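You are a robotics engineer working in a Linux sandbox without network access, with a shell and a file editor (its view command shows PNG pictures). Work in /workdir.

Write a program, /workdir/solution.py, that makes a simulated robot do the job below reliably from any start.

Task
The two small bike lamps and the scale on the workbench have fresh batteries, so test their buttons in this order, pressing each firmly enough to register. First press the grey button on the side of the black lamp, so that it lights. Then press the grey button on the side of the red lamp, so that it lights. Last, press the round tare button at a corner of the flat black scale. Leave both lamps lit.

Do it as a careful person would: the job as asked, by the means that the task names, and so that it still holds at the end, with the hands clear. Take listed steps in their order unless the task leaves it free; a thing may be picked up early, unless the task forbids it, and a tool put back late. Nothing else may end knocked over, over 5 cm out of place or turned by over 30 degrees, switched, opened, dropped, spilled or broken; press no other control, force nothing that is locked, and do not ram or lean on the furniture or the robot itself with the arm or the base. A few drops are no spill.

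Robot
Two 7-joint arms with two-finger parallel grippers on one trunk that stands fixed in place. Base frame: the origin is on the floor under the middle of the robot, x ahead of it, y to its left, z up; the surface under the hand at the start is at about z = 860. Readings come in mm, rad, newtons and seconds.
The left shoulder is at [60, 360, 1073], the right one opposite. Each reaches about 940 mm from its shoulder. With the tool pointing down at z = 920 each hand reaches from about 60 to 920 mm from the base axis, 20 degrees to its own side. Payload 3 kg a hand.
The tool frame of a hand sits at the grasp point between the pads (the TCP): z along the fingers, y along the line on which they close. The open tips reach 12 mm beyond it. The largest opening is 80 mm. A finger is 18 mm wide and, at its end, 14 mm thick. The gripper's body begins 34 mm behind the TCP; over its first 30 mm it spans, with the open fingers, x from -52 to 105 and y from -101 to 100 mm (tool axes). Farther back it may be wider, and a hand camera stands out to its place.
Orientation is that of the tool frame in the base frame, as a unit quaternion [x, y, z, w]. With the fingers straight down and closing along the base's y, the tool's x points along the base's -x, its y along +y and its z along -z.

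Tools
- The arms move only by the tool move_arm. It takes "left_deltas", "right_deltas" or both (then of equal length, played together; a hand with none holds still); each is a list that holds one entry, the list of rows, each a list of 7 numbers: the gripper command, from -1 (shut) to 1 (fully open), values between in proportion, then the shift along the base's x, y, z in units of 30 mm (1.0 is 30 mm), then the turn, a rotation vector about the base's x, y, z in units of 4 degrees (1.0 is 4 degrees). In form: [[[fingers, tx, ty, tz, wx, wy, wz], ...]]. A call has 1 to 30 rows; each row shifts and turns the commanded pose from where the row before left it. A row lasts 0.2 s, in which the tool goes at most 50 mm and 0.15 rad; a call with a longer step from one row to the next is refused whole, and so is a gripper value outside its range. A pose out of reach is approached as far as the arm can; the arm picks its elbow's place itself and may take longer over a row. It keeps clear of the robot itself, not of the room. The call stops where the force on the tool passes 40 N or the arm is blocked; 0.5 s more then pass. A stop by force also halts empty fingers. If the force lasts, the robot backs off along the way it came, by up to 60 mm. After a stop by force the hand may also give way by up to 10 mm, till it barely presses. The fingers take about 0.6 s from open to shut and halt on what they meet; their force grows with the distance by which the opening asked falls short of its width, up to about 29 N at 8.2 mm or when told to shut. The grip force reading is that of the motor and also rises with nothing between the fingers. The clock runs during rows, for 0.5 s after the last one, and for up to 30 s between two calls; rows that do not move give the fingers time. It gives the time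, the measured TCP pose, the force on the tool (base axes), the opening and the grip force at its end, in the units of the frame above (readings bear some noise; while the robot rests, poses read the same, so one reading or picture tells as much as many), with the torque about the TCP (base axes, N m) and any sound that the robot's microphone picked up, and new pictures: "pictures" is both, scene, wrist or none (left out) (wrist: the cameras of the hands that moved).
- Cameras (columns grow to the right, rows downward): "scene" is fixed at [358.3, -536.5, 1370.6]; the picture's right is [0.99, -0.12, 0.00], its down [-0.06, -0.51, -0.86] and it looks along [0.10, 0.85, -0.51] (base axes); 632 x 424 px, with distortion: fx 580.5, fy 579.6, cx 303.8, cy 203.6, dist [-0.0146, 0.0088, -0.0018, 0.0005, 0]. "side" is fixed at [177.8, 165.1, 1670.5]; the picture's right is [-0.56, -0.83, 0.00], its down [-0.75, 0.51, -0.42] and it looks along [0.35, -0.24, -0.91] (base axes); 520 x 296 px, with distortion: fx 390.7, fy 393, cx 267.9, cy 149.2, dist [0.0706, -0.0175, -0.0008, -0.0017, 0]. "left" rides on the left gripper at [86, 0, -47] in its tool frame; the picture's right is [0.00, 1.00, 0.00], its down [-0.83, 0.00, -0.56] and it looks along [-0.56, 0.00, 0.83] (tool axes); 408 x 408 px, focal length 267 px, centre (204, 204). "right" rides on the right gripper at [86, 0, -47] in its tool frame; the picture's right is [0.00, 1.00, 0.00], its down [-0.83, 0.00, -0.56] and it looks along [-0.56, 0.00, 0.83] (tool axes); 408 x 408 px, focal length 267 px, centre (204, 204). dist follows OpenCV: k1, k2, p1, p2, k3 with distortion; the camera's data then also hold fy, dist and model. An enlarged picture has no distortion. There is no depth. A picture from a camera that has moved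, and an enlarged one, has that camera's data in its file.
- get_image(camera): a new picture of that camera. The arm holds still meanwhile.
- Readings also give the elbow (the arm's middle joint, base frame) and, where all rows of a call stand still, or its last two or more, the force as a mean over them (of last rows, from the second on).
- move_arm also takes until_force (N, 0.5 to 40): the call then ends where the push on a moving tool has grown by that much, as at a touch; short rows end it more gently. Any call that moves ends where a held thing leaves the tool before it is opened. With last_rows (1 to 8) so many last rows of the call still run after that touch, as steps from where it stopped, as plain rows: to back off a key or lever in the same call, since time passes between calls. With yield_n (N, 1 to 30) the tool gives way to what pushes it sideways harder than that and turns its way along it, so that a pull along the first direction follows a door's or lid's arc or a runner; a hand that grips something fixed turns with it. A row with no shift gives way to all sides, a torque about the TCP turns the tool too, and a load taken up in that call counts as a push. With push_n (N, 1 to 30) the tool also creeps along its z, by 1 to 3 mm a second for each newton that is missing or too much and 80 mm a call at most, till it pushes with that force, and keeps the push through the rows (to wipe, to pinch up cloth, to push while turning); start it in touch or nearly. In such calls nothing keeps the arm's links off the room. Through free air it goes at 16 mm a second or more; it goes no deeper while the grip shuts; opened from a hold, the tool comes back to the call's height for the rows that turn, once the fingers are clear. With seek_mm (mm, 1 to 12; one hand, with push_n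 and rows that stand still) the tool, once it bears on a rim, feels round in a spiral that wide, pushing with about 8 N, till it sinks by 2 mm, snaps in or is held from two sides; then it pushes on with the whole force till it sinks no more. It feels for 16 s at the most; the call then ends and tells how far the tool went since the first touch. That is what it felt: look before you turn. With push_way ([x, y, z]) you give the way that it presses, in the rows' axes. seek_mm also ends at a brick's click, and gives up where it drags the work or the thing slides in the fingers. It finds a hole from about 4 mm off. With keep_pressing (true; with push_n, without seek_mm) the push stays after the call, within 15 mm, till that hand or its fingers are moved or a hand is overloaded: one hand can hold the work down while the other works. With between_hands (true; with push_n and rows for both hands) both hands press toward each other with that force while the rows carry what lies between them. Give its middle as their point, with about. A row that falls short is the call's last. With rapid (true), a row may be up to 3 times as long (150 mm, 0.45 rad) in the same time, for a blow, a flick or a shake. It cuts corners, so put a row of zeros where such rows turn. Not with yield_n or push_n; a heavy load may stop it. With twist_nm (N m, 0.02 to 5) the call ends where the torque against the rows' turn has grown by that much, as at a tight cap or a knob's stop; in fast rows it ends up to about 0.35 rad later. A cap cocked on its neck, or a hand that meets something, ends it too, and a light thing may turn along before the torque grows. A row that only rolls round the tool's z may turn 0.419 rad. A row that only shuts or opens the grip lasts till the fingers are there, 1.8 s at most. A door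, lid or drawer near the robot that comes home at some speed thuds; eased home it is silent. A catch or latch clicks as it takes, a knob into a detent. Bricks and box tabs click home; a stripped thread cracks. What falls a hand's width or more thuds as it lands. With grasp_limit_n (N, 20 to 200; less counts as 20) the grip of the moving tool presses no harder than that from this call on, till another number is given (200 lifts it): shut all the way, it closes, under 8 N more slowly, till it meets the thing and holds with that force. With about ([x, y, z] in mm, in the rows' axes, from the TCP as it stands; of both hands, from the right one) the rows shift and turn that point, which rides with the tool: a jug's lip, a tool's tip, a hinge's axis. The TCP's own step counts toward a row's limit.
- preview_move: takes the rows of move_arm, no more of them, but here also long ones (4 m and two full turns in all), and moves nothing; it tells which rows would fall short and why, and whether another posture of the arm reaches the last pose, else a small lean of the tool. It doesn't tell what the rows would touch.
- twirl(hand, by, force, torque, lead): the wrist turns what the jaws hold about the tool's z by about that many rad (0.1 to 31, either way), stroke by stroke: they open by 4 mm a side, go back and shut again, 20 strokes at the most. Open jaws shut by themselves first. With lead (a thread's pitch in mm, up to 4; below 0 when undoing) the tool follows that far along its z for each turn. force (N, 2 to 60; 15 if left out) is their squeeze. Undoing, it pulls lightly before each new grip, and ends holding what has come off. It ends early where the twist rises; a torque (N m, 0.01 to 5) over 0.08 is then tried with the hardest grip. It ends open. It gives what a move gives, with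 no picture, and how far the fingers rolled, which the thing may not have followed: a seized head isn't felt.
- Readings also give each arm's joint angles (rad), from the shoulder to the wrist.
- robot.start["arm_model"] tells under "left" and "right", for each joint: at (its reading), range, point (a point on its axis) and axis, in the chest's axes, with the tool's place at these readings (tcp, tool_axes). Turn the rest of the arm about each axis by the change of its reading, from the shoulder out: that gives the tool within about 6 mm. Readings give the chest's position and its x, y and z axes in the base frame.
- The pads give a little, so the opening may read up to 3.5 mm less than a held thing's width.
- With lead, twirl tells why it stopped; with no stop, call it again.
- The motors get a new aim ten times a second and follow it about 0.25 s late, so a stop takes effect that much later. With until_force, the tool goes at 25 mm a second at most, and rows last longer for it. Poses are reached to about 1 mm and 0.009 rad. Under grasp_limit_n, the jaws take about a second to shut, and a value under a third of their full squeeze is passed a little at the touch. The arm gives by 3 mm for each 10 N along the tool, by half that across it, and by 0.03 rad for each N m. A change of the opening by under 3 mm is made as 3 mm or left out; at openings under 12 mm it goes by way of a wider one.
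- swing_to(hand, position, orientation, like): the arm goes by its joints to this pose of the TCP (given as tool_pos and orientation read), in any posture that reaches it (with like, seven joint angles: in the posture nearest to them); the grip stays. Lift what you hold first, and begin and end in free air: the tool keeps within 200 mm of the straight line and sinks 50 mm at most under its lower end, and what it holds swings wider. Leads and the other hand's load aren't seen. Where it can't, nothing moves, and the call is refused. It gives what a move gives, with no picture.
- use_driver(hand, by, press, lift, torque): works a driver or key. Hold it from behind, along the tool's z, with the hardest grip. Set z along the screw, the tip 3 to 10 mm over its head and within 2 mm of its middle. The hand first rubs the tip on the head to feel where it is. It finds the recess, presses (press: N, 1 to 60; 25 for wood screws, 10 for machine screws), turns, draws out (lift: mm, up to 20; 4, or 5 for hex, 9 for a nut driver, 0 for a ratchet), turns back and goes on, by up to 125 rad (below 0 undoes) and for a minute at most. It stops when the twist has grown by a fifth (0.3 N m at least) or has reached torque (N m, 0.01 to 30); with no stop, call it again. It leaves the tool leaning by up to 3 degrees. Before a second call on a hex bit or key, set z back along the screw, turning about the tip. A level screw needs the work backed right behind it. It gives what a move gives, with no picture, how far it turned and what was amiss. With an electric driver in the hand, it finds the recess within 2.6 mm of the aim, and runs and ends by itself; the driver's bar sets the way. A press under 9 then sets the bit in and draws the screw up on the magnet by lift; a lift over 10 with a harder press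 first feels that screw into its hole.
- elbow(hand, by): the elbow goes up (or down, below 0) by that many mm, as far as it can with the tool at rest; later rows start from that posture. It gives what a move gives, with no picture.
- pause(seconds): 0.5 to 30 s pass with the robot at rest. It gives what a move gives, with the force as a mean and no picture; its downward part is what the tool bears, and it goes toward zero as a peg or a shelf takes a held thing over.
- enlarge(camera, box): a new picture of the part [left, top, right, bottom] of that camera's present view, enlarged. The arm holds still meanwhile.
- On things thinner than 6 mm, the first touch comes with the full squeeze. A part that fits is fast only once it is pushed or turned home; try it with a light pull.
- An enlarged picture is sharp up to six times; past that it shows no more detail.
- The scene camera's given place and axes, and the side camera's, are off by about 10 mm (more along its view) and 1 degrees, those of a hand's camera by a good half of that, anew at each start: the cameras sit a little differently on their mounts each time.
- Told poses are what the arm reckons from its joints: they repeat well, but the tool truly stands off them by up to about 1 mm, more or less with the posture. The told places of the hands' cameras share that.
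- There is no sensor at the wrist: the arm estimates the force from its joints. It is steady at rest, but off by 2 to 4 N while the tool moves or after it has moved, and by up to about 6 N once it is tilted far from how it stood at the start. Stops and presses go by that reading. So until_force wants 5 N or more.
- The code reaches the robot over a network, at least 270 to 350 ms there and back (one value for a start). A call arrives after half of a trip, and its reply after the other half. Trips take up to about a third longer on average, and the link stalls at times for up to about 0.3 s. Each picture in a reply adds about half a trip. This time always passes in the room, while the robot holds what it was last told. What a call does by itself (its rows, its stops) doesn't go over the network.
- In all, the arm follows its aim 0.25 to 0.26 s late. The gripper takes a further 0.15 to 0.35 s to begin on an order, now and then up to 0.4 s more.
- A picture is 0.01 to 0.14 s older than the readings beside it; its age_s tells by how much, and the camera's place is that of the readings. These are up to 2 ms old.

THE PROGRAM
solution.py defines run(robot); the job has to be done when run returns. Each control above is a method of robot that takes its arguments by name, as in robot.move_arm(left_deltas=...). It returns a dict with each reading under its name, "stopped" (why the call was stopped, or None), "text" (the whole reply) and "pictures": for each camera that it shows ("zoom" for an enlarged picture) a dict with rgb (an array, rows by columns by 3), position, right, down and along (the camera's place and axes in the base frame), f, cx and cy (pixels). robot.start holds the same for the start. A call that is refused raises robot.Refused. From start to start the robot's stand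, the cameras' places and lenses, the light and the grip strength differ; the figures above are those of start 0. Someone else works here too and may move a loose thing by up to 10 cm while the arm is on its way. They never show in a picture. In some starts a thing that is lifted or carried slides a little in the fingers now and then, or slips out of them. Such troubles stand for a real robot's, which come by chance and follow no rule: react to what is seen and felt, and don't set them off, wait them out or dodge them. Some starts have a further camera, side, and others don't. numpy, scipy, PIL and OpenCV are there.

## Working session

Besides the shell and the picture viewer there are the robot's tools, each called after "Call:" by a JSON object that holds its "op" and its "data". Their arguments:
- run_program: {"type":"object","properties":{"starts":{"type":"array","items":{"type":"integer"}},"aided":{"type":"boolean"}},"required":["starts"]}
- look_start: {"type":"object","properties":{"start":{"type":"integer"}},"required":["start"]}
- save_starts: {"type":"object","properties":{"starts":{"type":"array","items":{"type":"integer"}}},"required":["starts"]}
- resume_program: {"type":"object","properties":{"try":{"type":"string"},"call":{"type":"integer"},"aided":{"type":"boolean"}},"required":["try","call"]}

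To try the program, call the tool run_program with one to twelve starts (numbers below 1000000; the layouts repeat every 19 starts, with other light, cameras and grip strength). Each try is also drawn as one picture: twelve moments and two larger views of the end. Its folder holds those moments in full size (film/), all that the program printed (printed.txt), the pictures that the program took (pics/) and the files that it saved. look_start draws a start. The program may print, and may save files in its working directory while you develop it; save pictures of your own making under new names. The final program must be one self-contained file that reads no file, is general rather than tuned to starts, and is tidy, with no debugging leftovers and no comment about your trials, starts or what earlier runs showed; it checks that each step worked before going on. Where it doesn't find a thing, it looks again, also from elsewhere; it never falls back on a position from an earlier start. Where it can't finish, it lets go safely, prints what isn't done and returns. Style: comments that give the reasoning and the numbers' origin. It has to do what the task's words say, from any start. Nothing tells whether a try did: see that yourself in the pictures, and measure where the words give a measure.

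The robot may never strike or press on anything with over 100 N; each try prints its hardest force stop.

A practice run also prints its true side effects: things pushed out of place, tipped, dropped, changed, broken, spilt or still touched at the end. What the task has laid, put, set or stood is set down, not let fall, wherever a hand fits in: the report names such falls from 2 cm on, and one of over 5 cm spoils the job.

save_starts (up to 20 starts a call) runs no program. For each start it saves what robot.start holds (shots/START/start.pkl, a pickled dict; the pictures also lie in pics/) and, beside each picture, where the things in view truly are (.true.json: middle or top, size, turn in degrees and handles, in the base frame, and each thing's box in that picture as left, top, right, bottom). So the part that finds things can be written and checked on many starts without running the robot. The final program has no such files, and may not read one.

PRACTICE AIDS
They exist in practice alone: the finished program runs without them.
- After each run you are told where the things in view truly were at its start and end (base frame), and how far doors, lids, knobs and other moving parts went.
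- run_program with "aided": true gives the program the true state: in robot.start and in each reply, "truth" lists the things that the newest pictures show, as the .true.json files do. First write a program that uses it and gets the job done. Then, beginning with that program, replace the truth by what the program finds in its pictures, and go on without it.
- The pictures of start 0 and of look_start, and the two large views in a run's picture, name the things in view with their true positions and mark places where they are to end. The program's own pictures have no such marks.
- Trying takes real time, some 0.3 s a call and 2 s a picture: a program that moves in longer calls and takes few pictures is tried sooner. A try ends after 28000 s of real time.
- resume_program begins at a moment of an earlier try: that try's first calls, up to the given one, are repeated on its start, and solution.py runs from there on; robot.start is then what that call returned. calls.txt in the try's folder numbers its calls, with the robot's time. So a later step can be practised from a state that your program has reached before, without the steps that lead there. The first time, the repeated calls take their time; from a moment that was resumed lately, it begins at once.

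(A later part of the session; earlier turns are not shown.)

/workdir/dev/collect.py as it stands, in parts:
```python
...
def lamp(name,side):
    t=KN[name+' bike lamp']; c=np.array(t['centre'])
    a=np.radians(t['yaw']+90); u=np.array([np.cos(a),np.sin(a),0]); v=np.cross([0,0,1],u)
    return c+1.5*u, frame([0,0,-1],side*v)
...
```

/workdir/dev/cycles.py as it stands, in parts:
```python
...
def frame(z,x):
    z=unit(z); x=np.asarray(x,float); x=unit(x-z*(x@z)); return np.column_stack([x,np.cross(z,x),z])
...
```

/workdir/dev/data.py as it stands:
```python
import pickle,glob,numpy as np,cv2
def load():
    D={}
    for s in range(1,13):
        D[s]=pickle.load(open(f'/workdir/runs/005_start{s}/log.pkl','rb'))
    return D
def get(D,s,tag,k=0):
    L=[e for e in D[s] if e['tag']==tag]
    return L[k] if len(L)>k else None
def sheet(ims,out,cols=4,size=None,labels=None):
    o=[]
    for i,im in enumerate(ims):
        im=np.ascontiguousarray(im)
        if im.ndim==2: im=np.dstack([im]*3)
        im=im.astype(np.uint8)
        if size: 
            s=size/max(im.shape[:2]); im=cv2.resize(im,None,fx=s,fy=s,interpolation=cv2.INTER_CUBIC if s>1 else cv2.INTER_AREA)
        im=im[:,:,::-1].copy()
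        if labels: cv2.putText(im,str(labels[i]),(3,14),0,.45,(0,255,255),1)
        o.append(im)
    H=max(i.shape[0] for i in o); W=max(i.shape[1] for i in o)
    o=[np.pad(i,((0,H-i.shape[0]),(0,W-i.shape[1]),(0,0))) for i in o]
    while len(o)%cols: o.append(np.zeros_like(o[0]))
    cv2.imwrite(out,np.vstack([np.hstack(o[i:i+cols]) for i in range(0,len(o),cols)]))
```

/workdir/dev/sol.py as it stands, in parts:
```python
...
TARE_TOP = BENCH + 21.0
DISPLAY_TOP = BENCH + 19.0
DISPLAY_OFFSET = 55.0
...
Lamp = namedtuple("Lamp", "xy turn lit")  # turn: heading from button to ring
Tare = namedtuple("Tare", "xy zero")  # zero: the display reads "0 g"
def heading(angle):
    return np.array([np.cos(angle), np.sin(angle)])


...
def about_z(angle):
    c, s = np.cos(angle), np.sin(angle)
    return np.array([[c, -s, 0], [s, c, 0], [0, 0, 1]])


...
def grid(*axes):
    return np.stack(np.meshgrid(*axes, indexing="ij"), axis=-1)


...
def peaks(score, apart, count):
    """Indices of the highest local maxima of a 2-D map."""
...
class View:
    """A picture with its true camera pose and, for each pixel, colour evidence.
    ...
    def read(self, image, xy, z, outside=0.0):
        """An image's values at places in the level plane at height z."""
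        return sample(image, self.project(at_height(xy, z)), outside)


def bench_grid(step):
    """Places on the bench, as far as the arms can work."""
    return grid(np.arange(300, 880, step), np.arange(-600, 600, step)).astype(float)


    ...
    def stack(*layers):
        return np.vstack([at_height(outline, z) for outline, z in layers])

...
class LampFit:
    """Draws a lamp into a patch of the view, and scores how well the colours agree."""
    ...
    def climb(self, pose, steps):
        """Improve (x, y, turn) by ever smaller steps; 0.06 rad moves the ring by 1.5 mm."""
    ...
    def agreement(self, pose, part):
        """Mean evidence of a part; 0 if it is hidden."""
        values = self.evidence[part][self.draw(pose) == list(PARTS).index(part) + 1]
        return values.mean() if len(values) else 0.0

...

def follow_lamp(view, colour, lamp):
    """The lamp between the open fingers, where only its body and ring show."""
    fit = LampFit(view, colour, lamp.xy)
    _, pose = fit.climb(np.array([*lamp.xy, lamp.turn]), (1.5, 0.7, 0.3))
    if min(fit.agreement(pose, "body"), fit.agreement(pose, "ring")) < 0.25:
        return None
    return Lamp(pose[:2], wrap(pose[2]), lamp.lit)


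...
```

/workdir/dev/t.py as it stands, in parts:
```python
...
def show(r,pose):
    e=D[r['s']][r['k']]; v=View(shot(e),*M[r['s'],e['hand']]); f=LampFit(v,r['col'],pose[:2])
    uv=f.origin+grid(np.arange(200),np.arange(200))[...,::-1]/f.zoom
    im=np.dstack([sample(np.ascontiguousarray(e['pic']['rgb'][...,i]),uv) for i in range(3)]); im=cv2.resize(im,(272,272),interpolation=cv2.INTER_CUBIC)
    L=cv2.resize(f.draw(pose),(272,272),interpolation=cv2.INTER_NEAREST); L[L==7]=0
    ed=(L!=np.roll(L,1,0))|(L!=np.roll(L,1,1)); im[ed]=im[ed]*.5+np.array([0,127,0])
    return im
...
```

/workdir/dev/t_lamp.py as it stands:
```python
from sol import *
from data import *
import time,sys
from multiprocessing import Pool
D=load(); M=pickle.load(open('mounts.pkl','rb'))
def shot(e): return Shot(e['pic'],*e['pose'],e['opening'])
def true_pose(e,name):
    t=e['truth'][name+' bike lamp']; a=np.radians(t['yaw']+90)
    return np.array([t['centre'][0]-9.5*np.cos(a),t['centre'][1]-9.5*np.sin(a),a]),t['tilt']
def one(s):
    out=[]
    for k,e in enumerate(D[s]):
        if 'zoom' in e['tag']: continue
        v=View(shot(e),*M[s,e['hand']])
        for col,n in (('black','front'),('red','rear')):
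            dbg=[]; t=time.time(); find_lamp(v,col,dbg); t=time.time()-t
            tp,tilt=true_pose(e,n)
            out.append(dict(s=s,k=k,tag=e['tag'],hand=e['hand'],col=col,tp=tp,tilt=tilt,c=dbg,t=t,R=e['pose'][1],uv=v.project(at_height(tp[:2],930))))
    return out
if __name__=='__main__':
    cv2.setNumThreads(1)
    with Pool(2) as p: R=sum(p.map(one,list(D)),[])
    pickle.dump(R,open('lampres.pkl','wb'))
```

```bash
cd /workdir/dev && python3 - <<'EOF'
s=open('sol.py').read()
i=s.index("def follow_lamp")
s=s[:i]+'''def still_there(view, colour, lamp):
    """Whether the lamp stands where expected between the fingers. Its lens is out of view there."""
    fit = LampFit(view, colour, lamp.xy)
    _, pose = fit.climb(np.array([*lamp.xy, lamp.turn]), (1.5, 0.7))
    return fit.agreement(pose, "body") > 0.5 and np.linalg.norm(pose[:2] - lamp.xy) < 6


# ---------------------------------------------------------------- the scale

def display_border(beyond):
    """Points along the display's four sides, so far outside them, in its own axes."""
    long, short = np.linspace(-27, 27, 12), np.linspace(-9, 9, 12)
    return np.stack([grid(long, [side * (12 + beyond)]).reshape(-1, 2) for side in (1, -1)]
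                    + [grid([side * (30 + beyond)], short).reshape(-1, 2) for side in (1, -1)])


def turned(points, angles):
    """Plane points turned by each of the angles; the angle is the first index."""
    return np.stack([points @ about_z(angle)[:2, :2].T for angle in angles])


def find_tare(view):
    """The tare button: a small bright mark on a plain plate, with the display beside it.

    Glare turns the black plate to any grey, so only local contrast is used.
    """
    plain = np.maximum(view.dark, view.neutral)
    places = bench_grid(1.5)
    light = view.read(view.light, places, TARE_TOP)
    # The white T, 9 mm tall, stands out by 0.2 and more; scratches by about 0.05.
    mark = cv2.GaussianBlur(light, (0, 0), 1.5) - cv2.GaussianBlur(light, (0, 0), 4)
    mark[cv2.blur(view.read(plain, places, TARE_TOP), (21, 21)) < 0.5] = 0

    angles = np.arange(120) * np.pi / 60
    face = grid(np.linspace(-27, 27, 12), np.linspace(-10, 10, 6)).reshape(-1, 2)
    face, around = (turned(p + [DISPLAY_OFFSET, 0], angles) for p in (face, display_border(4)))
    for i in peaks(mark, 10, 30):
        if mark[i] < 0.12:
            break
        lighter, greener = (
            np.nan_to_num(np.median(view.read(image, places[i] + face, DISPLAY_TOP, np.nan), axis=1)
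                          - view.read(image, places[i] + around, DISPLAY_TOP, np.nan).mean(axis=2).max(axis=1))
            for image in (view.light, view.green))
        k = lighter.argmax()
        on_plate = view.read(plain, places[i] + around[k], DISPLAY_TOP).mean() > 0.85
        if lighter[k] > 0.15 and greener[k] > 0 and on_plate:
            return read_display(view, places[i] + DISPLAY_OFFSET * heading(angles[k]), angles[k])
    return None


def read_display(view, middle, angle):
    """Fit the display's sharp edges; that places the button better than its lopsided T."""
    angles = angle + np.radians(np.arange(-8, 8.1, 1))
    middles = middle + grid(*[np.arange(-7, 7.1, 1)] * 2).reshape(-1, 1, 1, 2)
    inner, outer = (view.read(view.light, middles + turned(display_border(b).reshape(-1, 2), angles), DISPLAY_TOP)
                    for b in (-1.2, 1.2))
    fit = np.tanh((inner - outer) / 0.4).mean(axis=2)
    i, k = np.unravel_index(fit.argmax(), fit.shape)
    middle, angle = middles[i, 0, 0], angles[k]

    # "0 g" keeps within 15 mm of the middle; any longer reading inks the ends too.
    length = np.arange(-25.0, 25.1)
    light = view.read(view.light, middle + turned(grid(length, np.arange(-7, 7.1)), [angle])[0], DISPLAY_TOP)
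    ink = np.ptp(light, axis=1)
    zero = ink[abs(length) > 18].max() < 0.4 * ink[abs(length) < 15].max()
    return Tare(middle - DISPLAY_OFFSET * heading(angle), zero)
'''
open('sol.py','w').write(s)
EOF
cat > t_tare.py <<'EOF'
from t_lamp import *
np.set_printoptions(precision=2,suppress=True,linewidth=200)
R=[]
for s in D:
    for e in D[s]:
        if 'zoom' in e['tag']: continue
        v=View(shot(e),*M[s,e['hand']]); T=find_tare(v)
        tp=np.array(e['truth']['kitchen scale tare button']['centre'][:2])
        R.append((e['tag'],None if T is None else T.xy-tp,T and T.zero))
        if e['tag'].startswith('down'):
            n=e['tag'][5:]; col='black' if n=='front' else 'red'; tp,_=true_pose(e,n)
            ok=[still_there(v,col,Lamp(tp[:2]+d,tp[2],False)) for d in ([0,0],[1.5,1.5],[-1.5,-1.5],[1.5,-1.5],[0,10],[10,0],[0,-10],[-10,0],[0,50],[-60,0])]
            if ok!=[True]*4+[False]*6: print(s,e['tag'],ok)
for tag in dict.fromkeys(r[0] for r in R):
    rs=[r for r in R if r[0]==tag]; E=np.array([r[1] for r in rs if r[1] is not None])
    if len(E): print(f'{tag:14s} {len(E)}/{len(rs)} mean',E.mean(0).round(1),'max',np.abs(E).max(0).round(1),''.join('-' if r[2] is None else 'Z' if r[2] else 'n' for r in rs))
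EOF
python3 t_tare.py
```

```text
start          12/24 mean [1.  0.1] max [3.1 2.4] n-n-n-n-n-n-n-n-n-n-n-n-
park           2/24 mean [ 0.6 -1.3] max [3.6 2.1] ----n-----------n-------
survey         9/12 mean [ 0.5 -0.6] max [4.1 3.6] nn-nn-nn-nnn
hover_front    8/12 mean [0.3 0.6] max [3.5 2.4] nn-nn-nn--nn
low_front      9/12 mean [1.1 0.7] max [10.7  2.9] nn-nn-nn-nnn
down_front     2/12 mean [ 84.3 -33.5] max [85.7 35.5] ---------n-n
lowlit_front   9/12 mean [-0.   0.8] max [3.5 3.5] nn-nn-nn-nnn
hoverlit_front 8/12 mean [0.3 0.8] max [3.5 4.4] nn-nn--n-nnn
hover_rear     5/12 mean [17.7  9.6] max [22.6 15.4] -n--n-n--nn-
hoverlit_rear  4/12 mean [16.3 13.8] max [20.4 19.4] -n----n--nn-
survey_scale   12/12 mean [ 1.3 -0.4] max [5.1 3.1] nnnnnnnnnnnn
hover_tare     12/12 mean [ 0.9 -0.1] max [2.6 1.1] nnnnnnnnnnnn
low_tare       5/12 mean [ 1.  -0.2] max [1.6 1. ] -n----n-nn-n
hoverlit_tare  12/12 mean [ 0.6 -0. ] max [1.6 1.1] ZZZZZZZZZZZZ
surveylit      12/12 mean [ 1.6 -0.2] max [5.2 3.1] ZZZZZZZZZZZZ
```

```bash
cd /workdir && cat > solution.py <<'EOF'
"""Light the black bike lamp, then the red one, then tare the scale.

The lamps stand upright and are so light that a poke would tip them. So a hand
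comes down over a lamp until its palm steadies the top, and pinches the lamp
between its button and the mounting ring opposite. The tare button is pressed
from above with shut fingers. Everything is found in the hand cameras, whose
mounts are first measured against the hands' own finger pads.

Lengths are in mm, angles in rad, places in the base frame.
"""
from collections import namedtuple

import cv2
import numpy as np
from scipy.spatial.transform import Rotation

BENCH = 860.0  # height of the bench top, as given

# The lamp, measured in close pictures. Its own frame has the origin under the
# middle of the lens, and x from the button (at -17) to the ring (out to +38).
LAMP_HEIGHT = 88.0
LENS_HEIGHT = 85.5
HEAD_RADIUS = 19.5
PINCH_MIDDLE = 10.5  # halfway between the button's face and the ring's far side

# The scale, measured likewise: a 17 mm button with a white T, and in line with
# it a display of 60 by 24 mm.
TARE_TOP = BENCH + 21.0
DISPLAY_TOP = BENCH + 19.0
DISPLAY_OFFSET = 55.0

# The gripper, as given: tips and palm along the tool's z, and the body's outline.
TIP, PALM = 12.0, 34.0
BODY_X, BODY_Y = (-52.0, 105.0), 101.0
OPEN = 80.0
SHOULDER = np.array([60.0, 360.0])  # the left one; the right one is its mirror image

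# Heights of the TCP. A close look is taken with the tips 18 mm above the lamps.
CLOSE_LOOK = BENCH + LAMP_HEIGHT + TIP + 18
TRAVEL = BENCH + 190

# Poses (x, y, z, yaw) for the left hand, mirrored for the right. The idle hand
# waits out at its own side. The first lookout shows the middle of the bench;
# the others show its side, its front and its back from other angles.
PARKED = (430, 470, 1150, 0.0)
LOOKOUTS = ((500, 30, 1180, 0.0), (510, 220, 1150, -0.5), (400, 80, 1150, 0.0), (620, 100, 1180, -0.3))

ATTEMPTS = 5  # for each step

Lamp = namedtuple("Lamp", "xy turn lit")  # turn: heading from button to ring
Tare = namedtuple("Tare", "xy zero")  # zero: the display reads "0 g"


class Trouble(Exception):
    """A step did not go as planned; it may be tried afresh."""


# ---------------------------------------------------------------- geometry

def heading(angle):
    return np.array([np.cos(angle), np.sin(angle)])


def wrap(angle):
    return (angle + np.pi) % (2 * np.pi) - np.pi


def about_z(angle):
    c, s = np.cos(angle), np.sin(angle)
    return np.array([[c, -s, 0], [s, c, 0], [0, 0, 1]])


def turned(points, angles):
    """Plane points turned by each of the angles; the angle is the first index."""
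    return np.stack([points @ about_z(angle)[:2, :2].T for angle in angles])


def at_height(xy, z):
    xy = np.asarray(xy, float)
    return np.concatenate([xy, np.full(xy.shape[:-1] + (1,), float(z))], axis=-1)


def grid(*axes):
    return np.stack(np.meshgrid(*axes, indexing="ij"), axis=-1)


def circle(radius, count):
    return radius * heading((np.arange(count) + 0.5) * 2 * np.pi / count).T


def bench_grid(step):
    """Places on the bench, as far as the arms can work."""
    return grid(np.arange(300.0, 880, step), np.arange(-600.0, 600, step))


# ---------------------------------------------------------------- pictures

def sample(image, uv, outside=0.0):
    """A one-channel image's values at an array of (column, row) places."""
    flat = np.asarray(uv, np.float32).reshape(-1, 2)
    rows = np.resize(flat, (len(flat) // 1024 + 1, 1024, 2))  # remap wants a 2-D map
    values = cv2.remap(image, rows, None, cv2.INTER_LINEAR, borderValue=outside)
    return values.ravel()[:len(flat)].reshape(np.shape(uv)[:-1])


def peaks(score, apart, count):
    """Indices of the highest maxima of a 2-D map, best first."""
    rest, found = score.copy(), []
    for _ in range(count):
        i, j = np.unravel_index(rest.argmax(), rest.shape)
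        found.append((i, j))
        rest[max(i - apart, 0):i + apart + 1, max(j - apart, 0):j + apart + 1] = -np.inf
    return found


def camera_axes(picture):
    return np.array([picture["right"], picture["down"], picture["along"]], float)


def pixels(picture, points):
    """Where points in the camera's own axes (right, down, along) show."""
    depth = np.maximum(points[..., 2:], 1.0)
    return picture["f"] * points[..., :2] / depth + [picture["cx"] - 0.5, picture["cy"] - 0.5]


class Mount:
    """How a camera sits on its hand.

    The told place can be off by over 10 mm, too much for a 12 mm button. But the
    open fingers' dark pads are in every picture at a known place, so the camera
    is shifted and rolled until their outline fits. The tilt that is left costs
    only about 1 mm at a lamp, since that stands right by the pads.
    """

    def __init__(self, picture, tcp, tool_axes):
        self.told_place = (np.asarray(picture["position"]) - tcp) @ tool_axes
        self.told_axes = camera_axes(picture) @ tool_axes
        self.shift, self.roll = np.zeros(3), 0.0  # in the camera's own axes
        self.pictures = [picture]
        self.measured = False

    def seen(self, points, shift, roll):
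        """Points of the tool in the camera's axes."""
        return ((points - self.told_place) @ self.told_axes.T - shift) @ about_z(roll).T

    def learn(self, picture):
        """Add a picture with open fingers; from three on, try to measure the mount."""
        self.pictures.append(picture)
        if len(self.pictures) < 3:
            return
        # The brightest value over the pictures drops dark things behind the pads.
        grey = np.log(np.max([p["rgb"].mean(axis=2) for p in self.pictures], axis=0) + 12).astype(np.float32)

        # The outline of a pad (tool axes, measured in pictures): a block 18 wide
        # and 9 thick, from 5.3 behind the TCP to the chamfer at its tip.
        corners = np.array([(9, 1, 9), (9, 9, 9), (9, 9, -5.3), (-9, 9, -5.3), (-9, 0, -5.3), (-9, 0, 0)])
        corners[:, 1] += OPEN / 2
        points = np.linspace(corners[:-1], corners[1:], 10)[1:-1].reshape(-1, 3)
        ways = np.tile(np.diff(corners, axis=0), (8, 1))
        points, ways = np.vstack([points, points * [1, -1, 1]]), np.vstack([ways, ways * [-1, 1, -1]])
        along = pixels(picture, self.seen(points + 0.01 * ways, 0, 0)) - pixels(picture, self.seen(points, 0, 0))
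        outward = along[:, ::-1] * [1, -1] / np.linalg.norm(along, axis=1, keepdims=True)

        shift, roll = np.zeros(3), 0.0
        for reach, step, roll_step, blur in ((18, 1.2, 0.02, 2.0), (1.5, 0.25, 0.006, 1.0)):
            smooth = cv2.GaussianBlur(grey, (0, 0), blur)
            shifts = shift + grid(*[np.arange(-reach, reach + 0.01, step)] * 3).reshape(-1, 3)
            tried = []
            for angle in roll + roll_step * np.arange(-2, 3):
                uv = pixels(picture, self.seen(points, shifts[:, None], angle))
                rise = sample(smooth, uv + blur * outward, np.nan) - sample(smooth, uv - blur * outward, np.nan)
                fits = np.nan_to_num(np.tanh(rise / 0.4)).mean(axis=1)  # capped, so every edge counts
                tried.append((fits.max(), shifts[fits.argmax()], angle))
            fit, shift, roll = max(tried, key=lambda t: t[0])
        if fit > 0.55:  # the pads give about 0.75, chance edges under 0.45
            self.shift, self.roll, self.measured = shift, roll, True


class View:
    """A picture with its true camera pose and, for each pixel, colour evidence.

    Evidence runs from -1 (no) to 1 (yes). It comes from log ratios, against the
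    wood in the same picture, so that exposure and colour cast drop out. Each
    threshold lies about halfway between the wood and the colour sought.
    """

    def __init__(self, picture, mount, opening):
        self.picture = picture
        self.position = np.asarray(picture["position"], float) + mount.shift @ camera_axes(picture)
        self.axes = about_z(mount.roll) @ camera_axes(picture)

        rgb = cv2.GaussianBlur(picture["rgb"].astype(np.float32), (0, 0), 0.6)
        r, g, b = self.channels = [np.log(rgb[..., i] + 8) for i in range(3)]
        value, warmth, rose = np.max([r, g, b], axis=0), r - b, r - 2 * g + b
        wood = (warmth >= min(0.25, np.percentile(warmth, 70))) & (r - g <= max(0.5, np.percentile(r - g, 80)))

        def over_wood(image):
            return image - np.median(image[wood])

        self.light = over_wood(g)
        self.green = g - (r + b) / 2

        # The fingers hide the bench, and look much like the black lamp.
        self.clear = np.ones_like(g)
        for side in (1, -1):
            finger = np.array([(x, side * (opening / 2 + y), z) for x in (-10, 10)
                               for y, z in ((-1, 13), (15, 13), (-1, -7), (21, -5), (55, -30), (20, -30))])
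            uv = pixels(picture, mount.seen(finger, mount.shift, mount.roll))
            cv2.fillConvexPoly(self.clear, cv2.convexHull(uv.astype(np.int32)), 0.0)

        def evidence(excess):
            return (np.clip(excess, -1, 1) * self.clear).astype(np.float32)

        self.red = evidence((r - g - 0.62) / 0.25)
        self.dark = np.minimum(evidence((-0.72 - over_wood(value)) / 0.25), -self.red)
        self.bright = evidence((over_wood(value) - 0.3) / 0.1)
        self.neutral = evidence((0.55 * np.median(warmth[wood]) - warmth) / 0.12)
        self.grey = np.minimum(self.neutral, evidence((over_wood(b) + 0.45) / 0.2))
        self.pale = np.minimum(self.neutral, -self.dark)
        self.pink = np.minimum(evidence((over_wood(rose) - 0.2) / 0.12), -self.dark)

    def project(self, points):
        return pixels(self.picture, (points - self.position) @ self.axes.T)

    def read(self, image, xy, z, outside=0.0):
        """An image's values at places in the level plane at height z."""
        return sample(image, self.project(at_height(xy, z)), outside)


# ---------------------------------------------------------------- finding the lamps

def lamp_parts():
    """Each part of a lamp as an array of convex pieces, in the lamp's frame."""
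    def piece(*layers):
        return np.vstack([at_height(outline, z) for outline, z in layers])[None]

    body = circle(5, 12) + np.sign(circle(5, 12)) * [7, 10.5]  # 24 by 31, rounded
    head = circle(HEAD_RADIUS, 24)
    ring = np.stack([at_height(circle(r, 12) + [25, 0], z) for r in (11.5, 13) for z in (46, 55)], axis=1)
    return {
        "body": piece((body, 0), (body, 72)),
        "button": np.array([[(x, y, 52 + z) for x in (-13, -16) for y, z in circle(5.5, 12)]]),
        "ring": np.concatenate([ring, np.roll(ring, 1, axis=0)], axis=1),
        "head": piece((circle(17, 24), 72), (head, 78), (head, LENS_HEIGHT)),
        "rim": piece((head, LENS_HEIGHT)),
        "lens": piece((circle(16, 24), LENS_HEIGHT)),
    }


PARTS = lamp_parts()
LABELS = {part: i + 1 for i, part in enumerate(PARTS)}


def part_evidence(view, name):
    """For each part of that lamp, how much each pixel looks like it."""
    # The button is small, but shows the turn when the ring is hidden: it weighs double.
    shared = {"button": np.maximum(2 * view.grey, -0.5), "ring": view.dark}
    if name == "red lamp":
        # Once lit, its lens is pink to white and its black head glows dark red.
        lens = np.max([view.pink, view.pale, view.bright], axis=0)
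        return dict(shared, body=view.red, head=np.maximum(view.dark, view.red),
                    rim=np.maximum(view.dark, lens), lens=lens)
    # The black lamp's head is bare metal: its side mirrors the wood and tells nothing.
    return dict(shared, body=view.dark, head=0 * view.dark, rim=view.pale, lens=view.pale)


class LampFit:
    """Draws a lamp at a pose (x, y, turn) into a patch of the view and scores the colours."""
    SIZE, MM_PER_PIXEL = 200, 0.7  # room for the whole lamp from any side

    def __init__(self, view, name, xy):
        self.view = view
        middle = at_height(xy, BENCH + 50)
        depth = (middle - view.position) @ view.axes[2]
        self.zoom = depth / view.picture["f"] / self.MM_PER_PIXEL
        self.origin = view.project(middle) - self.SIZE / 2 / self.zoom
        uv = self.origin + grid(*[np.arange(self.SIZE)] * 2)[..., ::-1] / self.zoom
        self.evidence = {part: sample(image, uv) for part, image in part_evidence(view, name).items()}
        # Layer 0 is for a 3 mm margin round the lamp. Dark there counts against
        # a pose, else the ring would fit anywhere on the scale or in a shadow.
        self.layers = np.stack([-np.maximum(self.evidence["ring"], 0), *(self.evidence[p] for p in PARTS)])

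    def draw(self, pose):
        ring_side = (self.view.position[:2] - pose[:2]) @ heading(pose[2])
        if abs(ring_side) < 12:  # between the body's two faces: it hides a bit of both
            far_to_near = ["ring", "button", "body"]
        else:
            far_to_near = ["button", "body", "ring"] if ring_side > 0 else ["ring", "body", "button"]
        labels = np.zeros((self.SIZE, self.SIZE), np.uint8)
        for part in far_to_near + ["head", "rim", "lens"]:
            uv = self.view.project(PARTS[part] @ about_z(pose[2]).T + at_height(pose[:2], BENCH))
            for piece in ((uv - self.origin) * self.zoom * 16).astype(np.int32):
                cv2.fillConvexPoly(labels, cv2.convexHull(piece), LABELS[part], shift=4)
        return labels

    def score(self, pose):
        labels = self.draw(pose)
        rows, columns = np.nonzero(cv2.dilate(labels, np.ones((9, 9), np.uint8)))
        return self.layers[labels[rows, columns], rows, columns].sum()

    def climb(self, pose, steps):
        """Improve a pose by ever smaller steps; 0.06 rad moves the ring by 1.5 mm."""
        moves = np.diag([1, 1, 0.06])
        best = self.score(pose)
        for step in steps:
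            improved = True
            while improved:
                improved = False
                for move in step * np.vstack([moves, -moves]):
                    score = self.score(pose + move)
                    if score > best:
                        best, pose, improved = score, pose + move, True
        return best, pose

    def agreement(self, pose, part):
        """Mean evidence of a part; 0 if it is hidden."""
        values = self.evidence[part][self.draw(pose) == LABELS[part]]
        return values.mean() if len(values) else 0.0

    def outline(self, pose):
        """Share of the drawn outline that lies on a change of colour."""
        solid = cv2.GaussianBlur((self.draw(pose) > 0).astype(np.float32), (0, 0), 2)
        rows, columns = np.nonzero(abs(solid - 0.5) < 0.1)
        if not len(rows):
            return 0.0
        across = np.stack(np.gradient(solid)[::-1], axis=-1)[rows, columns]
        across *= 3.5 / self.zoom / (np.linalg.norm(across, axis=1, keepdims=True) + 1e-9)
        uv = self.origin + np.stack([columns, rows], axis=1) / self.zoom
        change = [abs(sample(c, uv + across, np.nan) - sample(c, uv - across, np.nan)) for c in self.view.channels]
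        return np.mean(np.nan_to_num(np.max(change, axis=0)) > 0.25)


def lamp_candidates(view, name):
    """Places where a narrow column of the body's colour carries the lens's colour."""
    evidence = part_evidence(view, name)
    places = bench_grid(4)
    away = places - view.position[:2]
    away /= np.linalg.norm(away, axis=-1, keepdims=True) + 1e-9
    across = away[..., ::-1] * [1, -1]

    def near_face(offsets):
        return np.mean([view.read(evidence["body"], places - 12 * away + offset * across, BENCH + z)
                        for offset in offsets for z in (5, 20, 35)], axis=0)

    lens = np.mean([view.read(evidence["lens"], places + spot, BENCH + LENS_HEIGHT)
                    for spot in circle(12, 8)], axis=0)
    score = cv2.GaussianBlur(np.minimum(near_face((-8, 0, 8)), lens) - 0.4 * near_face((-26, 26)), (0, 0), 1)
    return [places[i] for i in peaks(score, 8, 4) if score[i] > 0.4]


def is_lit(view, xy):
    """A lit lens is one even glow, within 3 %; an unlit one shows its rings, by 20 % and more."""
    spots = xy + np.vstack([circle(radius, 24) for radius in range(3, 14, 2)])
    low, middle, high = np.percentile(view.read(view.light, spots, BENCH + LENS_HEIGHT), [5, 50, 95])
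    return high - low < 0.1 and middle > 0


def find_lamp(view, name):
    """That lamp, if it stands in view with its lens unhidden; else None."""
    found = []
    for xy in lamp_candidates(view, name):
        fit = LampFit(view, name, xy)
        rough = [fit.climb(np.array([*xy, turn]), (3,)) for turn in np.arange(12) * np.pi / 6]
        rough.sort(key=lambda t: -t[0])
        score, pose = max((fit.climb(pose, (1.5, 0.7, 0.3)) for _, pose in rough[:4]), key=lambda t: t[0])
        unhidden = view.read(view.clear, pose[:2] + circle(16, 8), BENCH + LENS_HEIGHT).min() > 0.5
        coloured = fit.agreement(pose, "body") > 0.3 and fit.agreement(pose, "lens") > 0.1
        if unhidden and coloured and fit.outline(pose) > 0.58:  # a lamp gives 0.7 and more, glare under 0.5
            found.append((score, Lamp(pose[:2], wrap(pose[2]), is_lit(view, pose[:2]))))
    return max(found, key=lambda t: t[0])[1] if found else None


def still_there(view, name, lamp):
    """Whether the lamp stands as expected between the fingers, where its lens is out of view."""
    fit = LampFit(view, name, lamp.xy)
    _, pose = fit.climb(np.array([*lamp.xy, lamp.turn]), (1.5, 0.7))
    return fit.agreement(pose, "body") > 0.5 and np.linalg.norm(pose[:2] - lamp.xy) < 6


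# ---------------------------------------------------------------- finding the tare button

def display_border(beyond):
    """Points along each of the display's four sides, so far outside them, in its own axes."""
    long, short = np.linspace(-27, 27, 12), np.linspace(-9, 9, 12)
    return np.stack([grid(long, [side * (12 + beyond)]).reshape(-1, 2) for side in (1, -1)]
                    + [grid([side * (30 + beyond)], short).reshape(-1, 2) for side in (1, -1)])


def find_tare(view):
    """The tare button: a small bright mark on a plain plate, with the pale green display beside it.

    Glare turns the black plate to any grey, so only local contrast is used.
    """
    plain = np.maximum(view.dark, view.neutral)
    places = bench_grid(1.5)
    light = view.read(view.light, places, TARE_TOP)
    mark = cv2.GaussianBlur(light, (0, 0), 1.5) - cv2.GaussianBlur(light, (0, 0), 4)  # the T is 9 mm tall
    mark[cv2.blur(view.read(plain, places, TARE_TOP), (21, 21)) < 0.5] = 0

    angles = np.arange(120) * np.pi / 60
    face = grid(np.linspace(-27, 27, 12), np.linspace(-10, 10, 6)).reshape(-1, 2)
    face, around = (turned(points + [DISPLAY_OFFSET, 0], angles) for points in (face, display_border(4)))

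    def contrast(image, xy):
        """For each angle, by how much the display's face tops the plate on all four sides."""
        inside = np.median(view.read(image, xy + face, DISPLAY_TOP, np.nan), axis=1)
        return np.nan_to_num(inside - view.read(image, xy + around, DISPLAY_TOP, np.nan).mean(axis=2).max(axis=1))

    for i in peaks(mark, 10, 30):
        if mark[i] < 0.12:  # the T stands out by 0.2 and more, scratches by about 0.05
            break
        lighter = contrast(view.light, places[i])
        k = lighter.argmax()
        on_plate = view.read(plain, places[i] + around[k], DISPLAY_TOP).mean() > 0.85
        if on_plate and lighter[k] > 0.15 and contrast(view.green, places[i])[k] > 0:
            tare = read_display(view, places[i] + DISPLAY_OFFSET * heading(angles[k]), angles[k])
            if tare is not None:
                return tare
    return None


def read_display(view, middle, angle):
    """Fit the display's edges, which place the button better than its lopsided T does."""
    angles = angle + np.radians(np.arange(-8, 9))
    middles = middle + grid(*[np.arange(-7, 8)] * 2).reshape(-1, 2)
    inner, outer = (view.read(view.light, middles[:, None, None, None] + turned(display_border(beyond), angles),
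                              DISPLAY_TOP) for beyond in (-1.5, 1.5))
    edges = np.tanh((inner - outer) / 0.3).mean(axis=3)
    i, k = np.unravel_index(edges.mean(axis=2).argmax(), edges.shape[:2])
    if edges[i, k].min() < 0.2:  # a side is missing: hidden, or no display
        return None

    # "0 g" keeps within 15 mm of the middle; any longer reading inks the ends too.
    length = np.arange(-25, 26)
    text = middles[i] + turned(grid(length, np.arange(-7, 8)), angles)[k]
    ink = np.ptp(view.read(view.light, text, DISPLAY_TOP), axis=1)
    zero = ink[abs(length) > 18].max() < 0.4 * ink[abs(length) < 15].max()
    return Tare(middles[i] - DISPLAY_OFFSET * heading(angles[k]), zero)


def find(view, name):
    return find_tare(view) if name == "tare button" else find_lamp(view, name)


# ---------------------------------------------------------------- the hands

class Hand:
    """One arm. Its tool always points down; at yaw 0 its camera is on the robot's side."""
    DOWN = np.diag([-1.0, 1.0, -1.0])

    def __init__(self, robot, name):
        self.robot, self.name = robot, name
        self.side = 1 if name == "left" else -1
        self.reading = robot.start
        self.asked_opening = OPEN
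        self.mount = Mount(robot.start["pictures"][name], self.tcp, self.axes)

    @property
    def tcp(self):
        return np.array(self.reading[self.name + "_tool_pos"], float)

    @property
    def axes(self):
        return Rotation.from_quat(self.reading[self.name + "_orientation"]).as_matrix()

    @property
    def yaw(self):
        return np.arctan2(-self.axes[1, 0], -self.axes[0, 0])

    @property
    def opening(self):
        return self.reading[self.name + "_opening"]

    @property
    def clicked(self):
        return "click" in str(self.reading.get("heard"))

    def play(self, rows, **options):
        """Run rows of (opening, shift, turn). Returns why they were stopped, or None."""
        deltas = [[float(v) for v in (2 * opening / OPEN - 1, *(shift / 30), *(np.degrees(turn) / 4))]
                  for opening, shift, turn in rows]
        for first in range(0, len(deltas), 30):
            self.reading = self.robot.move_arm(**{self.name + "_deltas": [deltas[first:first + 30]]}, **options)
            if self.reading["stopped"]:
                break
        return self.reading["stopped"]

    def leg(self, shift, turn=np.zeros(3), step=35.0):
        """Rows for one straight leg, within a row's limits of 50 mm and 0.15 rad."""
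        count = int(max(np.linalg.norm(shift) / step, np.linalg.norm(turn) / 0.12) + 0.999)
        return [(self.asked_opening, shift / max(count, 1), turn / max(count, 1))] * count

    def travel(self, xy, z, yaw):
        """Straight up, across and down, clear of the lamps. Only small corrections stay low."""
        start, goal = self.tcp, at_height(xy, z)
        turn = Rotation.from_matrix(about_z(yaw) @ self.DOWN @ self.axes.T).as_rotvec()
        far = np.linalg.norm((goal - start)[:2]) > 25 or np.linalg.norm(turn) > 0.4
        lowest = TRAVEL if far else CLOSE_LOOK
        up, over = (at_height(p[:2], max(p[2], lowest)) for p in (start, goal))
        rows = self.leg(up - start, step=20) + self.leg(over - up, turn) + self.leg(goal - over, step=20)
        if self.play(rows) or np.linalg.norm(self.tcp - goal) > 5:
            raise Trouble(f"the {self.name} hand did not get to {np.round(goal)}")

    def go_to(self, pose):
        """Travel to a pose that is written for the left hand."""
        x, y, z, yaw = pose
        xy = np.array([x, self.side * y])
        if np.linalg.norm(self.tcp - at_height(xy, z)) > 5:
            self.travel(xy, z, self.side * yaw)

    def shift_to(self, z, step, **options):
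        """Go straight up or down. Returns why that was stopped, or None."""
        return self.play(self.leg(np.array([0, 0, z - self.tcp[2]]), step=step), **options)

    def fingers(self, *openings, **options):
        self.asked_opening = openings[-1]
        return self.play([(opening, np.zeros(3), np.zeros(3)) for opening in openings], **options)

    def look(self):
        picture = self.robot.get_image(camera=self.name)["pictures"][self.name]
        if not self.mount.measured and self.opening > OPEN - 1:
            self.mount.learn(picture)
        return View(picture, self.mount, self.opening)

    def let_go(self):
        """Rise straight up clear of the lamps, opening first if the fingers may be round one."""
        if 0 < self.asked_opening < OPEN:
            self.fingers(OPEN)
        if self.tcp[2] < CLOSE_LOOK - 5:
            self.shift_to(CLOSE_LOOK, step=12)
        if self.asked_opening < OPEN:
            self.fingers(OPEN)

    def awkwardness(self, xy, yaw, lamps):
        """A cost, in mm, for working at that place and yaw with those lamps standing by."""
        # The last joint's range lets the camera swing far to the outer side, little to the inner.
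        if not -0.7 < -self.side * yaw < 2.3:
            return np.inf
        reach = np.linalg.norm(xy - SHOULDER * [1, self.side])
        cost = 0.1 * reach + 3 * max(reach - 720, 0) + 5 * abs(yaw)  # tool down, the arm ends near 800
        for lamp in lamps:
            x, y = (lamp.xy - xy) @ -heading(yaw), (lamp.xy - xy) @ heading(yaw + np.pi / 2)
            gap = max(BODY_X[0] - x, x - BODY_X[1], abs(y) - BODY_Y) - HEAD_RADIUS
            cost += 4 * max(30 - gap, 0)
        return cost


# ---------------------------------------------------------------- the job

LAMPS = ("black lamp", "red lamp")


def pinch_point(lamp):
    return lamp.xy + PINCH_MIDDLE * heading(lamp.turn)


def pinch_yaws(lamp):
    """The two yaws at which the fingers close across the button and the ring."""
    return wrap(lamp.turn + np.array([0.5, -0.5]) * np.pi)


class Job:
    def __init__(self, robot):
        self.robot = robot
        self.hands = [Hand(robot, "left"), Hand(robot, "right")]
        self.seen = {}  # each thing's latest sighting: only for where to look and what to keep clear of

    def take_turn(self, hand):
        """One hand works at a time; the other gets out of its way first."""
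        for other in self.hands:
            if other is not hand:
                other.go_to(PARKED)

    def clear_away(self):
        for hand in sorted(self.hands, key=lambda h: h.tcp[2]):
            hand.let_go()
            hand.go_to(PARKED)

    def survey(self, hand, lookout):
        """Look over the bench from a lookout. Returns the things found there."""
        self.take_turn(hand)
        hand.go_to(lookout)
        view = hand.look()
        found = {name: find(view, name) for name in (*LAMPS, "tare button")}
        found = {name: thing for name, thing in found.items() if thing is not None}
        self.seen.update(found)
        return found

    def search(self, name, attempt):
        """Find a thing afresh, with the hand on its side first. A new attempt starts from another lookout."""
        on_right = name in self.seen and self.seen[name].xy[1] < -60
        for hand in self.hands[::-1] if on_right else self.hands:
            for k in range(len(LOOKOUTS)):
                found = self.survey(hand, LOOKOUTS[(attempt + k) % len(LOOKOUTS)])
                if name in found:
                    return found[name]
        raise Trouble(f"the {name} is nowhere to be seen")

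    def choose(self, name, xy, yaws):
        """The hand and yaw that suit best, with that hand's camera measured."""
        lamps = [self.seen[other] for other in LAMPS if other != name and other in self.seen]
        hand, yaw = min(((hand, yaw) for hand in self.hands for yaw in yaws),
                        key=lambda option: option[0].awkwardness(xy, option[1], lamps))
        for lookout in LOOKOUTS:
            if not hand.mount.measured:
                self.survey(hand, lookout)
        if not hand.mount.measured:
            raise Trouble(f"the {hand.name} camera does not show its finger pads clearly")
        return hand, yaw

    def look_closely(self, hand, name):
        thing = find(hand.look(), name)
        if thing is None:
            raise Trouble(f"the {name} is not under the hand")
        self.seen[name] = thing
        return thing

    def hover(self, name, thing):
        """Bring a hand right over a thing, following it if it was moved meanwhile."""
        for _ in range(4):
            if name in LAMPS:
                xy, yaws = pinch_point(thing), pinch_yaws(thing)
            else:
                xy, yaws = thing.xy, np.arange(-4, 5) * np.pi / 6
            hand, yaw = self.choose(name, xy, yaws)
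            self.take_turn(hand)
            hand.travel(xy, CLOSE_LOOK, yaw)
            expected, thing = thing, self.look_closely(hand, name)
            # A lookout's sighting is good to 10 mm and 0.2 rad, a close one to 2.5 mm and 0.05 rad.
            turned_by = abs(wrap(thing.turn - expected.turn)) if name in LAMPS else 0
            if np.linalg.norm(thing.xy - expected.xy) < 12 and turned_by < 0.25:
                return hand, thing
        raise Trouble(f"the {name} is never where it was last seen")

    def pinch(self, hand, name, lamp):
        """Press a lamp's button once, and rise again."""
        yaw = min(pinch_yaws(lamp), key=lambda y: abs(wrap(y - hand.yaw)))
        hand.travel(pinch_point(lamp), CLOSE_LOOK, yaw)

        # With the palm on the lamp's top, the pads are level with the button.
        # The force limits lie just above the reading's drift of 2 to 4 N.
        resting = BENCH + LAMP_HEIGHT - PALM
        if hand.shift_to(resting + 7, step=12, until_force=8):
            raise Trouble(f"the hand met something on its way down to the {name}")
        if not still_there(hand.look(), name, lamp):
            raise Trouble(f"the {name} is not between the fingers")
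        if not hand.shift_to(resting - 6, step=1, until_force=6) or abs(hand.tcp[2] - resting) > 4.5:
            raise Trouble(f"the palm did not find the top of the {name}")
        # 2 mm more bear on it with a few newtons. Without that the lamp can jump
        # as the fingers let go, and then topple or click off again.
        hand.shift_to(hand.tcp[2] - 2, step=2)

        # Button to ring is 55 mm, and 52 with the button pressed home. Asking for
        # 48 under the lowest grip limit presses with 20 N. Then ease off in steps.
        hand.fingers(60, 48, grasp_limit_n=20)
        hand.fingers(56.5, 60, OPEN)
        hand.let_go()

    def light(self, name, attempt):
        """The button toggles, so it is pressed only after a close look shows the lamp dark."""
        hand, lamp = self.hover(name, self.search(name, attempt))
        if not lamp.lit:
            self.pinch(hand, name, lamp)
            if not self.look_closely(hand, name).lit:
                raise Trouble(f"the {name} did not light")

    def tare(self, name, attempt):
        hand, before = self.hover(name, self.search(name, attempt))
        hand.travel(before.xy, CLOSE_LOOK, hand.yaw)
        hand.fingers(0)
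        touching = TARE_TOP + TIP
        if hand.shift_to(touching + 7, step=12, until_force=8):
            raise Trouble("the hand met something on its way down to the scale")
        # The button clicks at about 10 N. The way allows for its 2 mm of travel and
        # for the arm's give; a later attempt presses a little harder.
        hand.shift_to(touching - 9, step=1, until_force=15 + 2 * attempt)
        clicked = hand.clicked
        hand.let_go()
        # The display has to read zero. If it did before, only the click tells of the press.
        if not self.look_closely(hand, name).zero or (before.zero and not clicked):
            raise Trouble("the scale did not take the tare")

    def do(self, step, name):
        """Try a step until it has been seen to work. Returns whether it has."""
        for attempt in range(ATTEMPTS):
            try:
                step(name, attempt)
                return True
            except (Trouble, self.robot.Refused) as trouble:
                print(f"Attempt {attempt + 1}: {trouble}.")
                for hand in self.hands:
                    hand.let_go()
        return False


def run(robot):
    job = Job(robot)
    steps = [(job.light, name) for name in LAMPS] + [(job.tare, "tare button")]
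    try:
        job.clear_away()
        for hand in job.hands:
            hand.look()  # a second background for measuring the camera's mount
        while steps and job.do(*steps[0]):
            steps.pop(0)
        if not steps:
            for name in LAMPS:
                if not job.search(name, 0).lit:
                    print(f"Not done: the {name} is no longer lit.")
        job.clear_away()
    except (Trouble, robot.Refused) as trouble:
        print(f"Stopped: {trouble}.")
    for _, name in steps:
        print(f"Not done: the {name} has not been pressed.")
EOF
cd dev && cat > t_all.py <<'EOF'
import sys; sys.path.insert(0,'/workdir')
from solution import *
from data import *
from multiprocessing import Pool
np.set_printoptions(precision=2,suppress=True,linewidth=200)
D=load()
def true_pose(e,name):
    t=e['truth'][name+' bike lamp']; a=np.radians(t['yaw']+90)
    return np.array([t['centre'][0]-9.5*np.cos(a),t['centre'][1]-9.5*np.sin(a),a]),t['tilt']
def one(s):
    out=[]; M={}
    for h in ('left','right'):
        es=[e for e in D[s] if e['hand']==h and e['tag'] in ('start','park','survey','survey_scale')]
        M[h]=Mount(es[0]['pic'],*es[0]['pose']); [M[h].learn(e['pic']) for e in es[1:]]; assert M[h].measured
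    for e in D[s]:
        if 'zoom' in e['tag']: continue
        v=View(e['pic'],M[e['hand']],e['opening'])
        for col,n in (('black lamp','front'),('red lamp','rear')):
            tp,tilt=true_pose(e,n); L=find(v,col)
            err=None if L is None else np.r_[(np.r_[L.xy-tp[:2],0]@e['pose'][1])[:2],np.degrees(wrap(L.turn-tp[2]))]
            out.append(dict(s=s,tag=e['tag'],col=col,err=err,lit=None if L is None else L.lit))
            if e['tag']=='down_'+n and not still_there(v,col,Lamp(tp[:2],tp[2],0)): print('not there',s,n)
        T=find_tare(v)
        out.append(dict(s=s,tag=e['tag'],col='tare',err=None if T is None else T.xy-e['truth']['kitchen scale tare button']['centre'][:2],lit=T and T.zero))
    return out
if __name__=='__main__':
    cv2.setNumThreads(1)
    with Pool(2) as p: R=sum(p.map(one,list(D)),[])
    for col in ('black lamp','red lamp','tare'):
        for tag in dict.fromkeys(r['tag'] for r in R):
            rs=[r for r in R if r['col']==col and r['tag']==tag]; E=np.array([r['err'] for r in rs if r['err'] is not None])
            if len(E): print(col,f'{tag:14s} {len(E)}/{len(rs)} mean',E.mean(0).round(1),'max',np.abs(E).max(0).round(1),''.join('-' if r['lit'] is None else 'L' if r['lit'] else 'o' for r in rs))
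EOF
export OMP_NUM_THREADS=1 OPENBLAS_NUM_THREADS=1; python3 t_all.py
```

```text
black lamp start          5/24 mean [-1.3 -0.7  0.8] max [3.6 2.4 4.2] ---o--o---o--o-------o--
black lamp survey         12/12 mean [-1.1 -0.  -0.6] max [5.2 2.7 3.2] oooooooooooo
black lamp hover_front    12/12 mean [-0.1  0.3  1.8] max [1.7 2.  5.5] oooooooooooo
black lamp low_front      12/12 mean [-0.5  0.1 -0.2] max [2.2 1.8 2.5] oooooooooooo
black lamp lowlit_front   12/12 mean [-0.6  0.3 -0.2] max [2.2 1.8 1.8] LoLLLLoLLoLL
black lamp hoverlit_front 12/12 mean [-0.1  0.4  1.5] max [2.  1.6 6.2] LoLLLLoLLoLL
black lamp hover_rear     12/12 mean [ -1.2  -0.7 -19.5] max [ 3.8  4.6 75.4] LoLLLLoLLoLL
black lamp low_rear       4/12 mean [-0.8  0.  -2.4] max [ 2.   0.6 11.7] -o--L-o--o--
black lamp lowlit_rear    3/12 mean [-0.9  0.3 -0.1] max [2.3 0.8 0.4] -o--L-o-----
black lamp hoverlit_rear  12/12 mean [ -0.9  -0.9 -19. ] max [ 3.8  4.9 76.3] LoLLLLoLLoLL
black lamp survey_scale   12/12 mean [-1.2 -0.9 -5.6] max [4.7 3.5 9. ] LoLLLLoLLoLL
black lamp surveylit      12/12 mean [-1.4 -0.7 -2.2] max [5.1 3.6 5.7] LoLLLLoLLoLL
red lamp start          9/24 mean [-1.4  0.1  5.1] max [4.3 1.7 8.8] -o-o-o-o-----o-o---o-o-o
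red lamp park           1/24 mean [-3.5 -5.2  2.4] max [3.5 5.2 2.4] -----------------------o
red lamp survey         11/12 mean [-1.  -0.2 -5. ] max [6.7 3.4 7.6] oooooo-ooooo
red lamp hover_front    3/12 mean [-2.2  2.   2.4] max [3.3 2.8 3.3] --o--o--o---
red lamp hoverlit_front 3/12 mean [-2.2  2.   2.1] max [3.3 2.9 3.3] --o--o--o---
red lamp hover_rear     12/12 mean [-0.6 -0.2  1.6] max [2.5 1.7 3.3] oooooooooooo
red lamp low_rear       12/12 mean [-0.7 -0.3  0.7] max [2.2 1.6 1.9] oooooooooooo
red lamp lowlit_rear    11/12 mean [-0.6  0.3  1.6] max [2.1 1.3 2.4] LLLLLLoLLLL-
red lamp hoverlit_rear  11/12 mean [-0.4  0.4  3.6] max [2.2 1.3 5.2] LLLLLLoLLLL-
red lamp surveylit      11/12 mean [-1.6 -0.7 -5.1] max [6.2 3.8 7.9] LLLLLLoLLLL-
tare start          12/24 mean [ 1.3 -0.6] max [3.6 2.1] o-o-o-o-o-o-o-o-o-o-o-o-
tare park           2/24 mean [ 1.6 -2.1] max [6.1 2.6] ----o-----------o-------
tare survey         9/12 mean [ 0.8 -0.5] max [4.6 3. ] oo-oo-oo-ooo
tare hover_front    9/12 mean [0.3 0.9] max [3.5 4.4] oo-oo-oo-ooo
tare low_front      9/12 mean [0.1 1.1] max [2.5 3.9] oo-oo-oo-ooo
tare down_front     2/12 mean [ 87.1 -25.9] max [95.7 30.4] ----------oo
tare lowlit_front   9/12 mean [0.3 0.9] max [2.5 3.4] oo-oo-oo-ooo
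tare hoverlit_front 8/12 mean [0.5 0.8] max [3.5 4.4] oo-oo--o-ooo
tare survey_scale   12/12 mean [ 1.3 -0.6] max [5.1 3.1] oooooooooooo
tare hover_tare     12/12 mean [ 0.7 -0.4] max [2.1 1.1] oooooooooooo
tare low_tare       6/12 mean [ 0.7 -0.5] max [1.6 1. ] -o-o--o-oo-o
tare hoverlit_tare  12/12 mean [ 0.9 -0.5] max [2.1 1.6] LLLLLLLLLLLL
tare surveylit      12/12 mean [ 1.1 -0.7] max [5.6 3.1] LLLLLLLLLLLL
```

```bash
cd /workdir && cp solution.py dev/main.py && cat > dev/wrap.py <<'EOF'

# ======== development wrapper
import pickle
_run = run
_KN = {}
def _truth(rep):
    T = rep.get('truth')
    if T:
        for t in (T if isinstance(T, list) else T['things']):
            n = t['name']
            if n in _KN and 'centre' in t and 'button' not in n and np.linalg.norm(np.subtract(t['centre'], _KN[n]['centre'])) > 6:
                _L.append(f"MOVED {n} {_KN[n]['centre']} {_KN[n].get('yaw')} -> {t['centre']} {t.get('yaw')} tilt {t.get('tilt')}")
            _KN[n] = t
_L = []
class _Spy:
    def __init__(s, r): s.r = r; s.start = r.start; s.Refused = r.Refused; _truth(r.start)
    def move_arm(s, **k):
        rep = s.r.move_arm(**k); _truth(rep)
        h = 'left' if 'left_deltas' in k else 'right'
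        _L.append(f"{rep['clock']:.1f} {h} n={len(k[h+'_deltas'][0])} {[(a,b) for a,b in k.items() if 'deltas' not in a]} -> {rep[h+'_tool_pos']} F{rep[h+'_wrist_force']} o={rep[h+'_opening']} g={rep[h+'_grasp_force']} {rep.get('heard') or ''} {rep['stopped'] or ''}")
        return rep
    def get_image(s, **k):
        rep = s.r.get_image(**k); _truth(rep); return rep
_find = find
def find(view, name):
    t = _find(view, name); e = ''
    k = {'black lamp': 'front bike lamp', 'red lamp': 'rear bike lamp'}.get(name, 'kitchen scale tare button')
    if t is not None and k in _KN:
        q = _KN[k]
        if name in LAMPS:
            a = np.radians(q['yaw'] + 90); e = f"err {np.round(t.xy - q['centre'][:2] + 9.5 * heading(a), 1)} {np.degrees(wrap(t.turn - a)):.1f}"
        else: e = f"err {np.round(t.xy - q['centre'][:2], 1)}"
    _L.append(f"   find {name}: {None if t is None else [np.round(x, 2).tolist() for x in t]} {e}")
    return t
def run(robot):
    try:
        spy = _Spy(robot)
        if 'prelude' in globals(): prelude(spy)
        _run(spy)
    finally:
        open('log.txt', 'w').write('\n'.join(_L) + '\n')
EOF
cat dev/main.py dev/wrap.py > solution.py
```

```text
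(no output)
```

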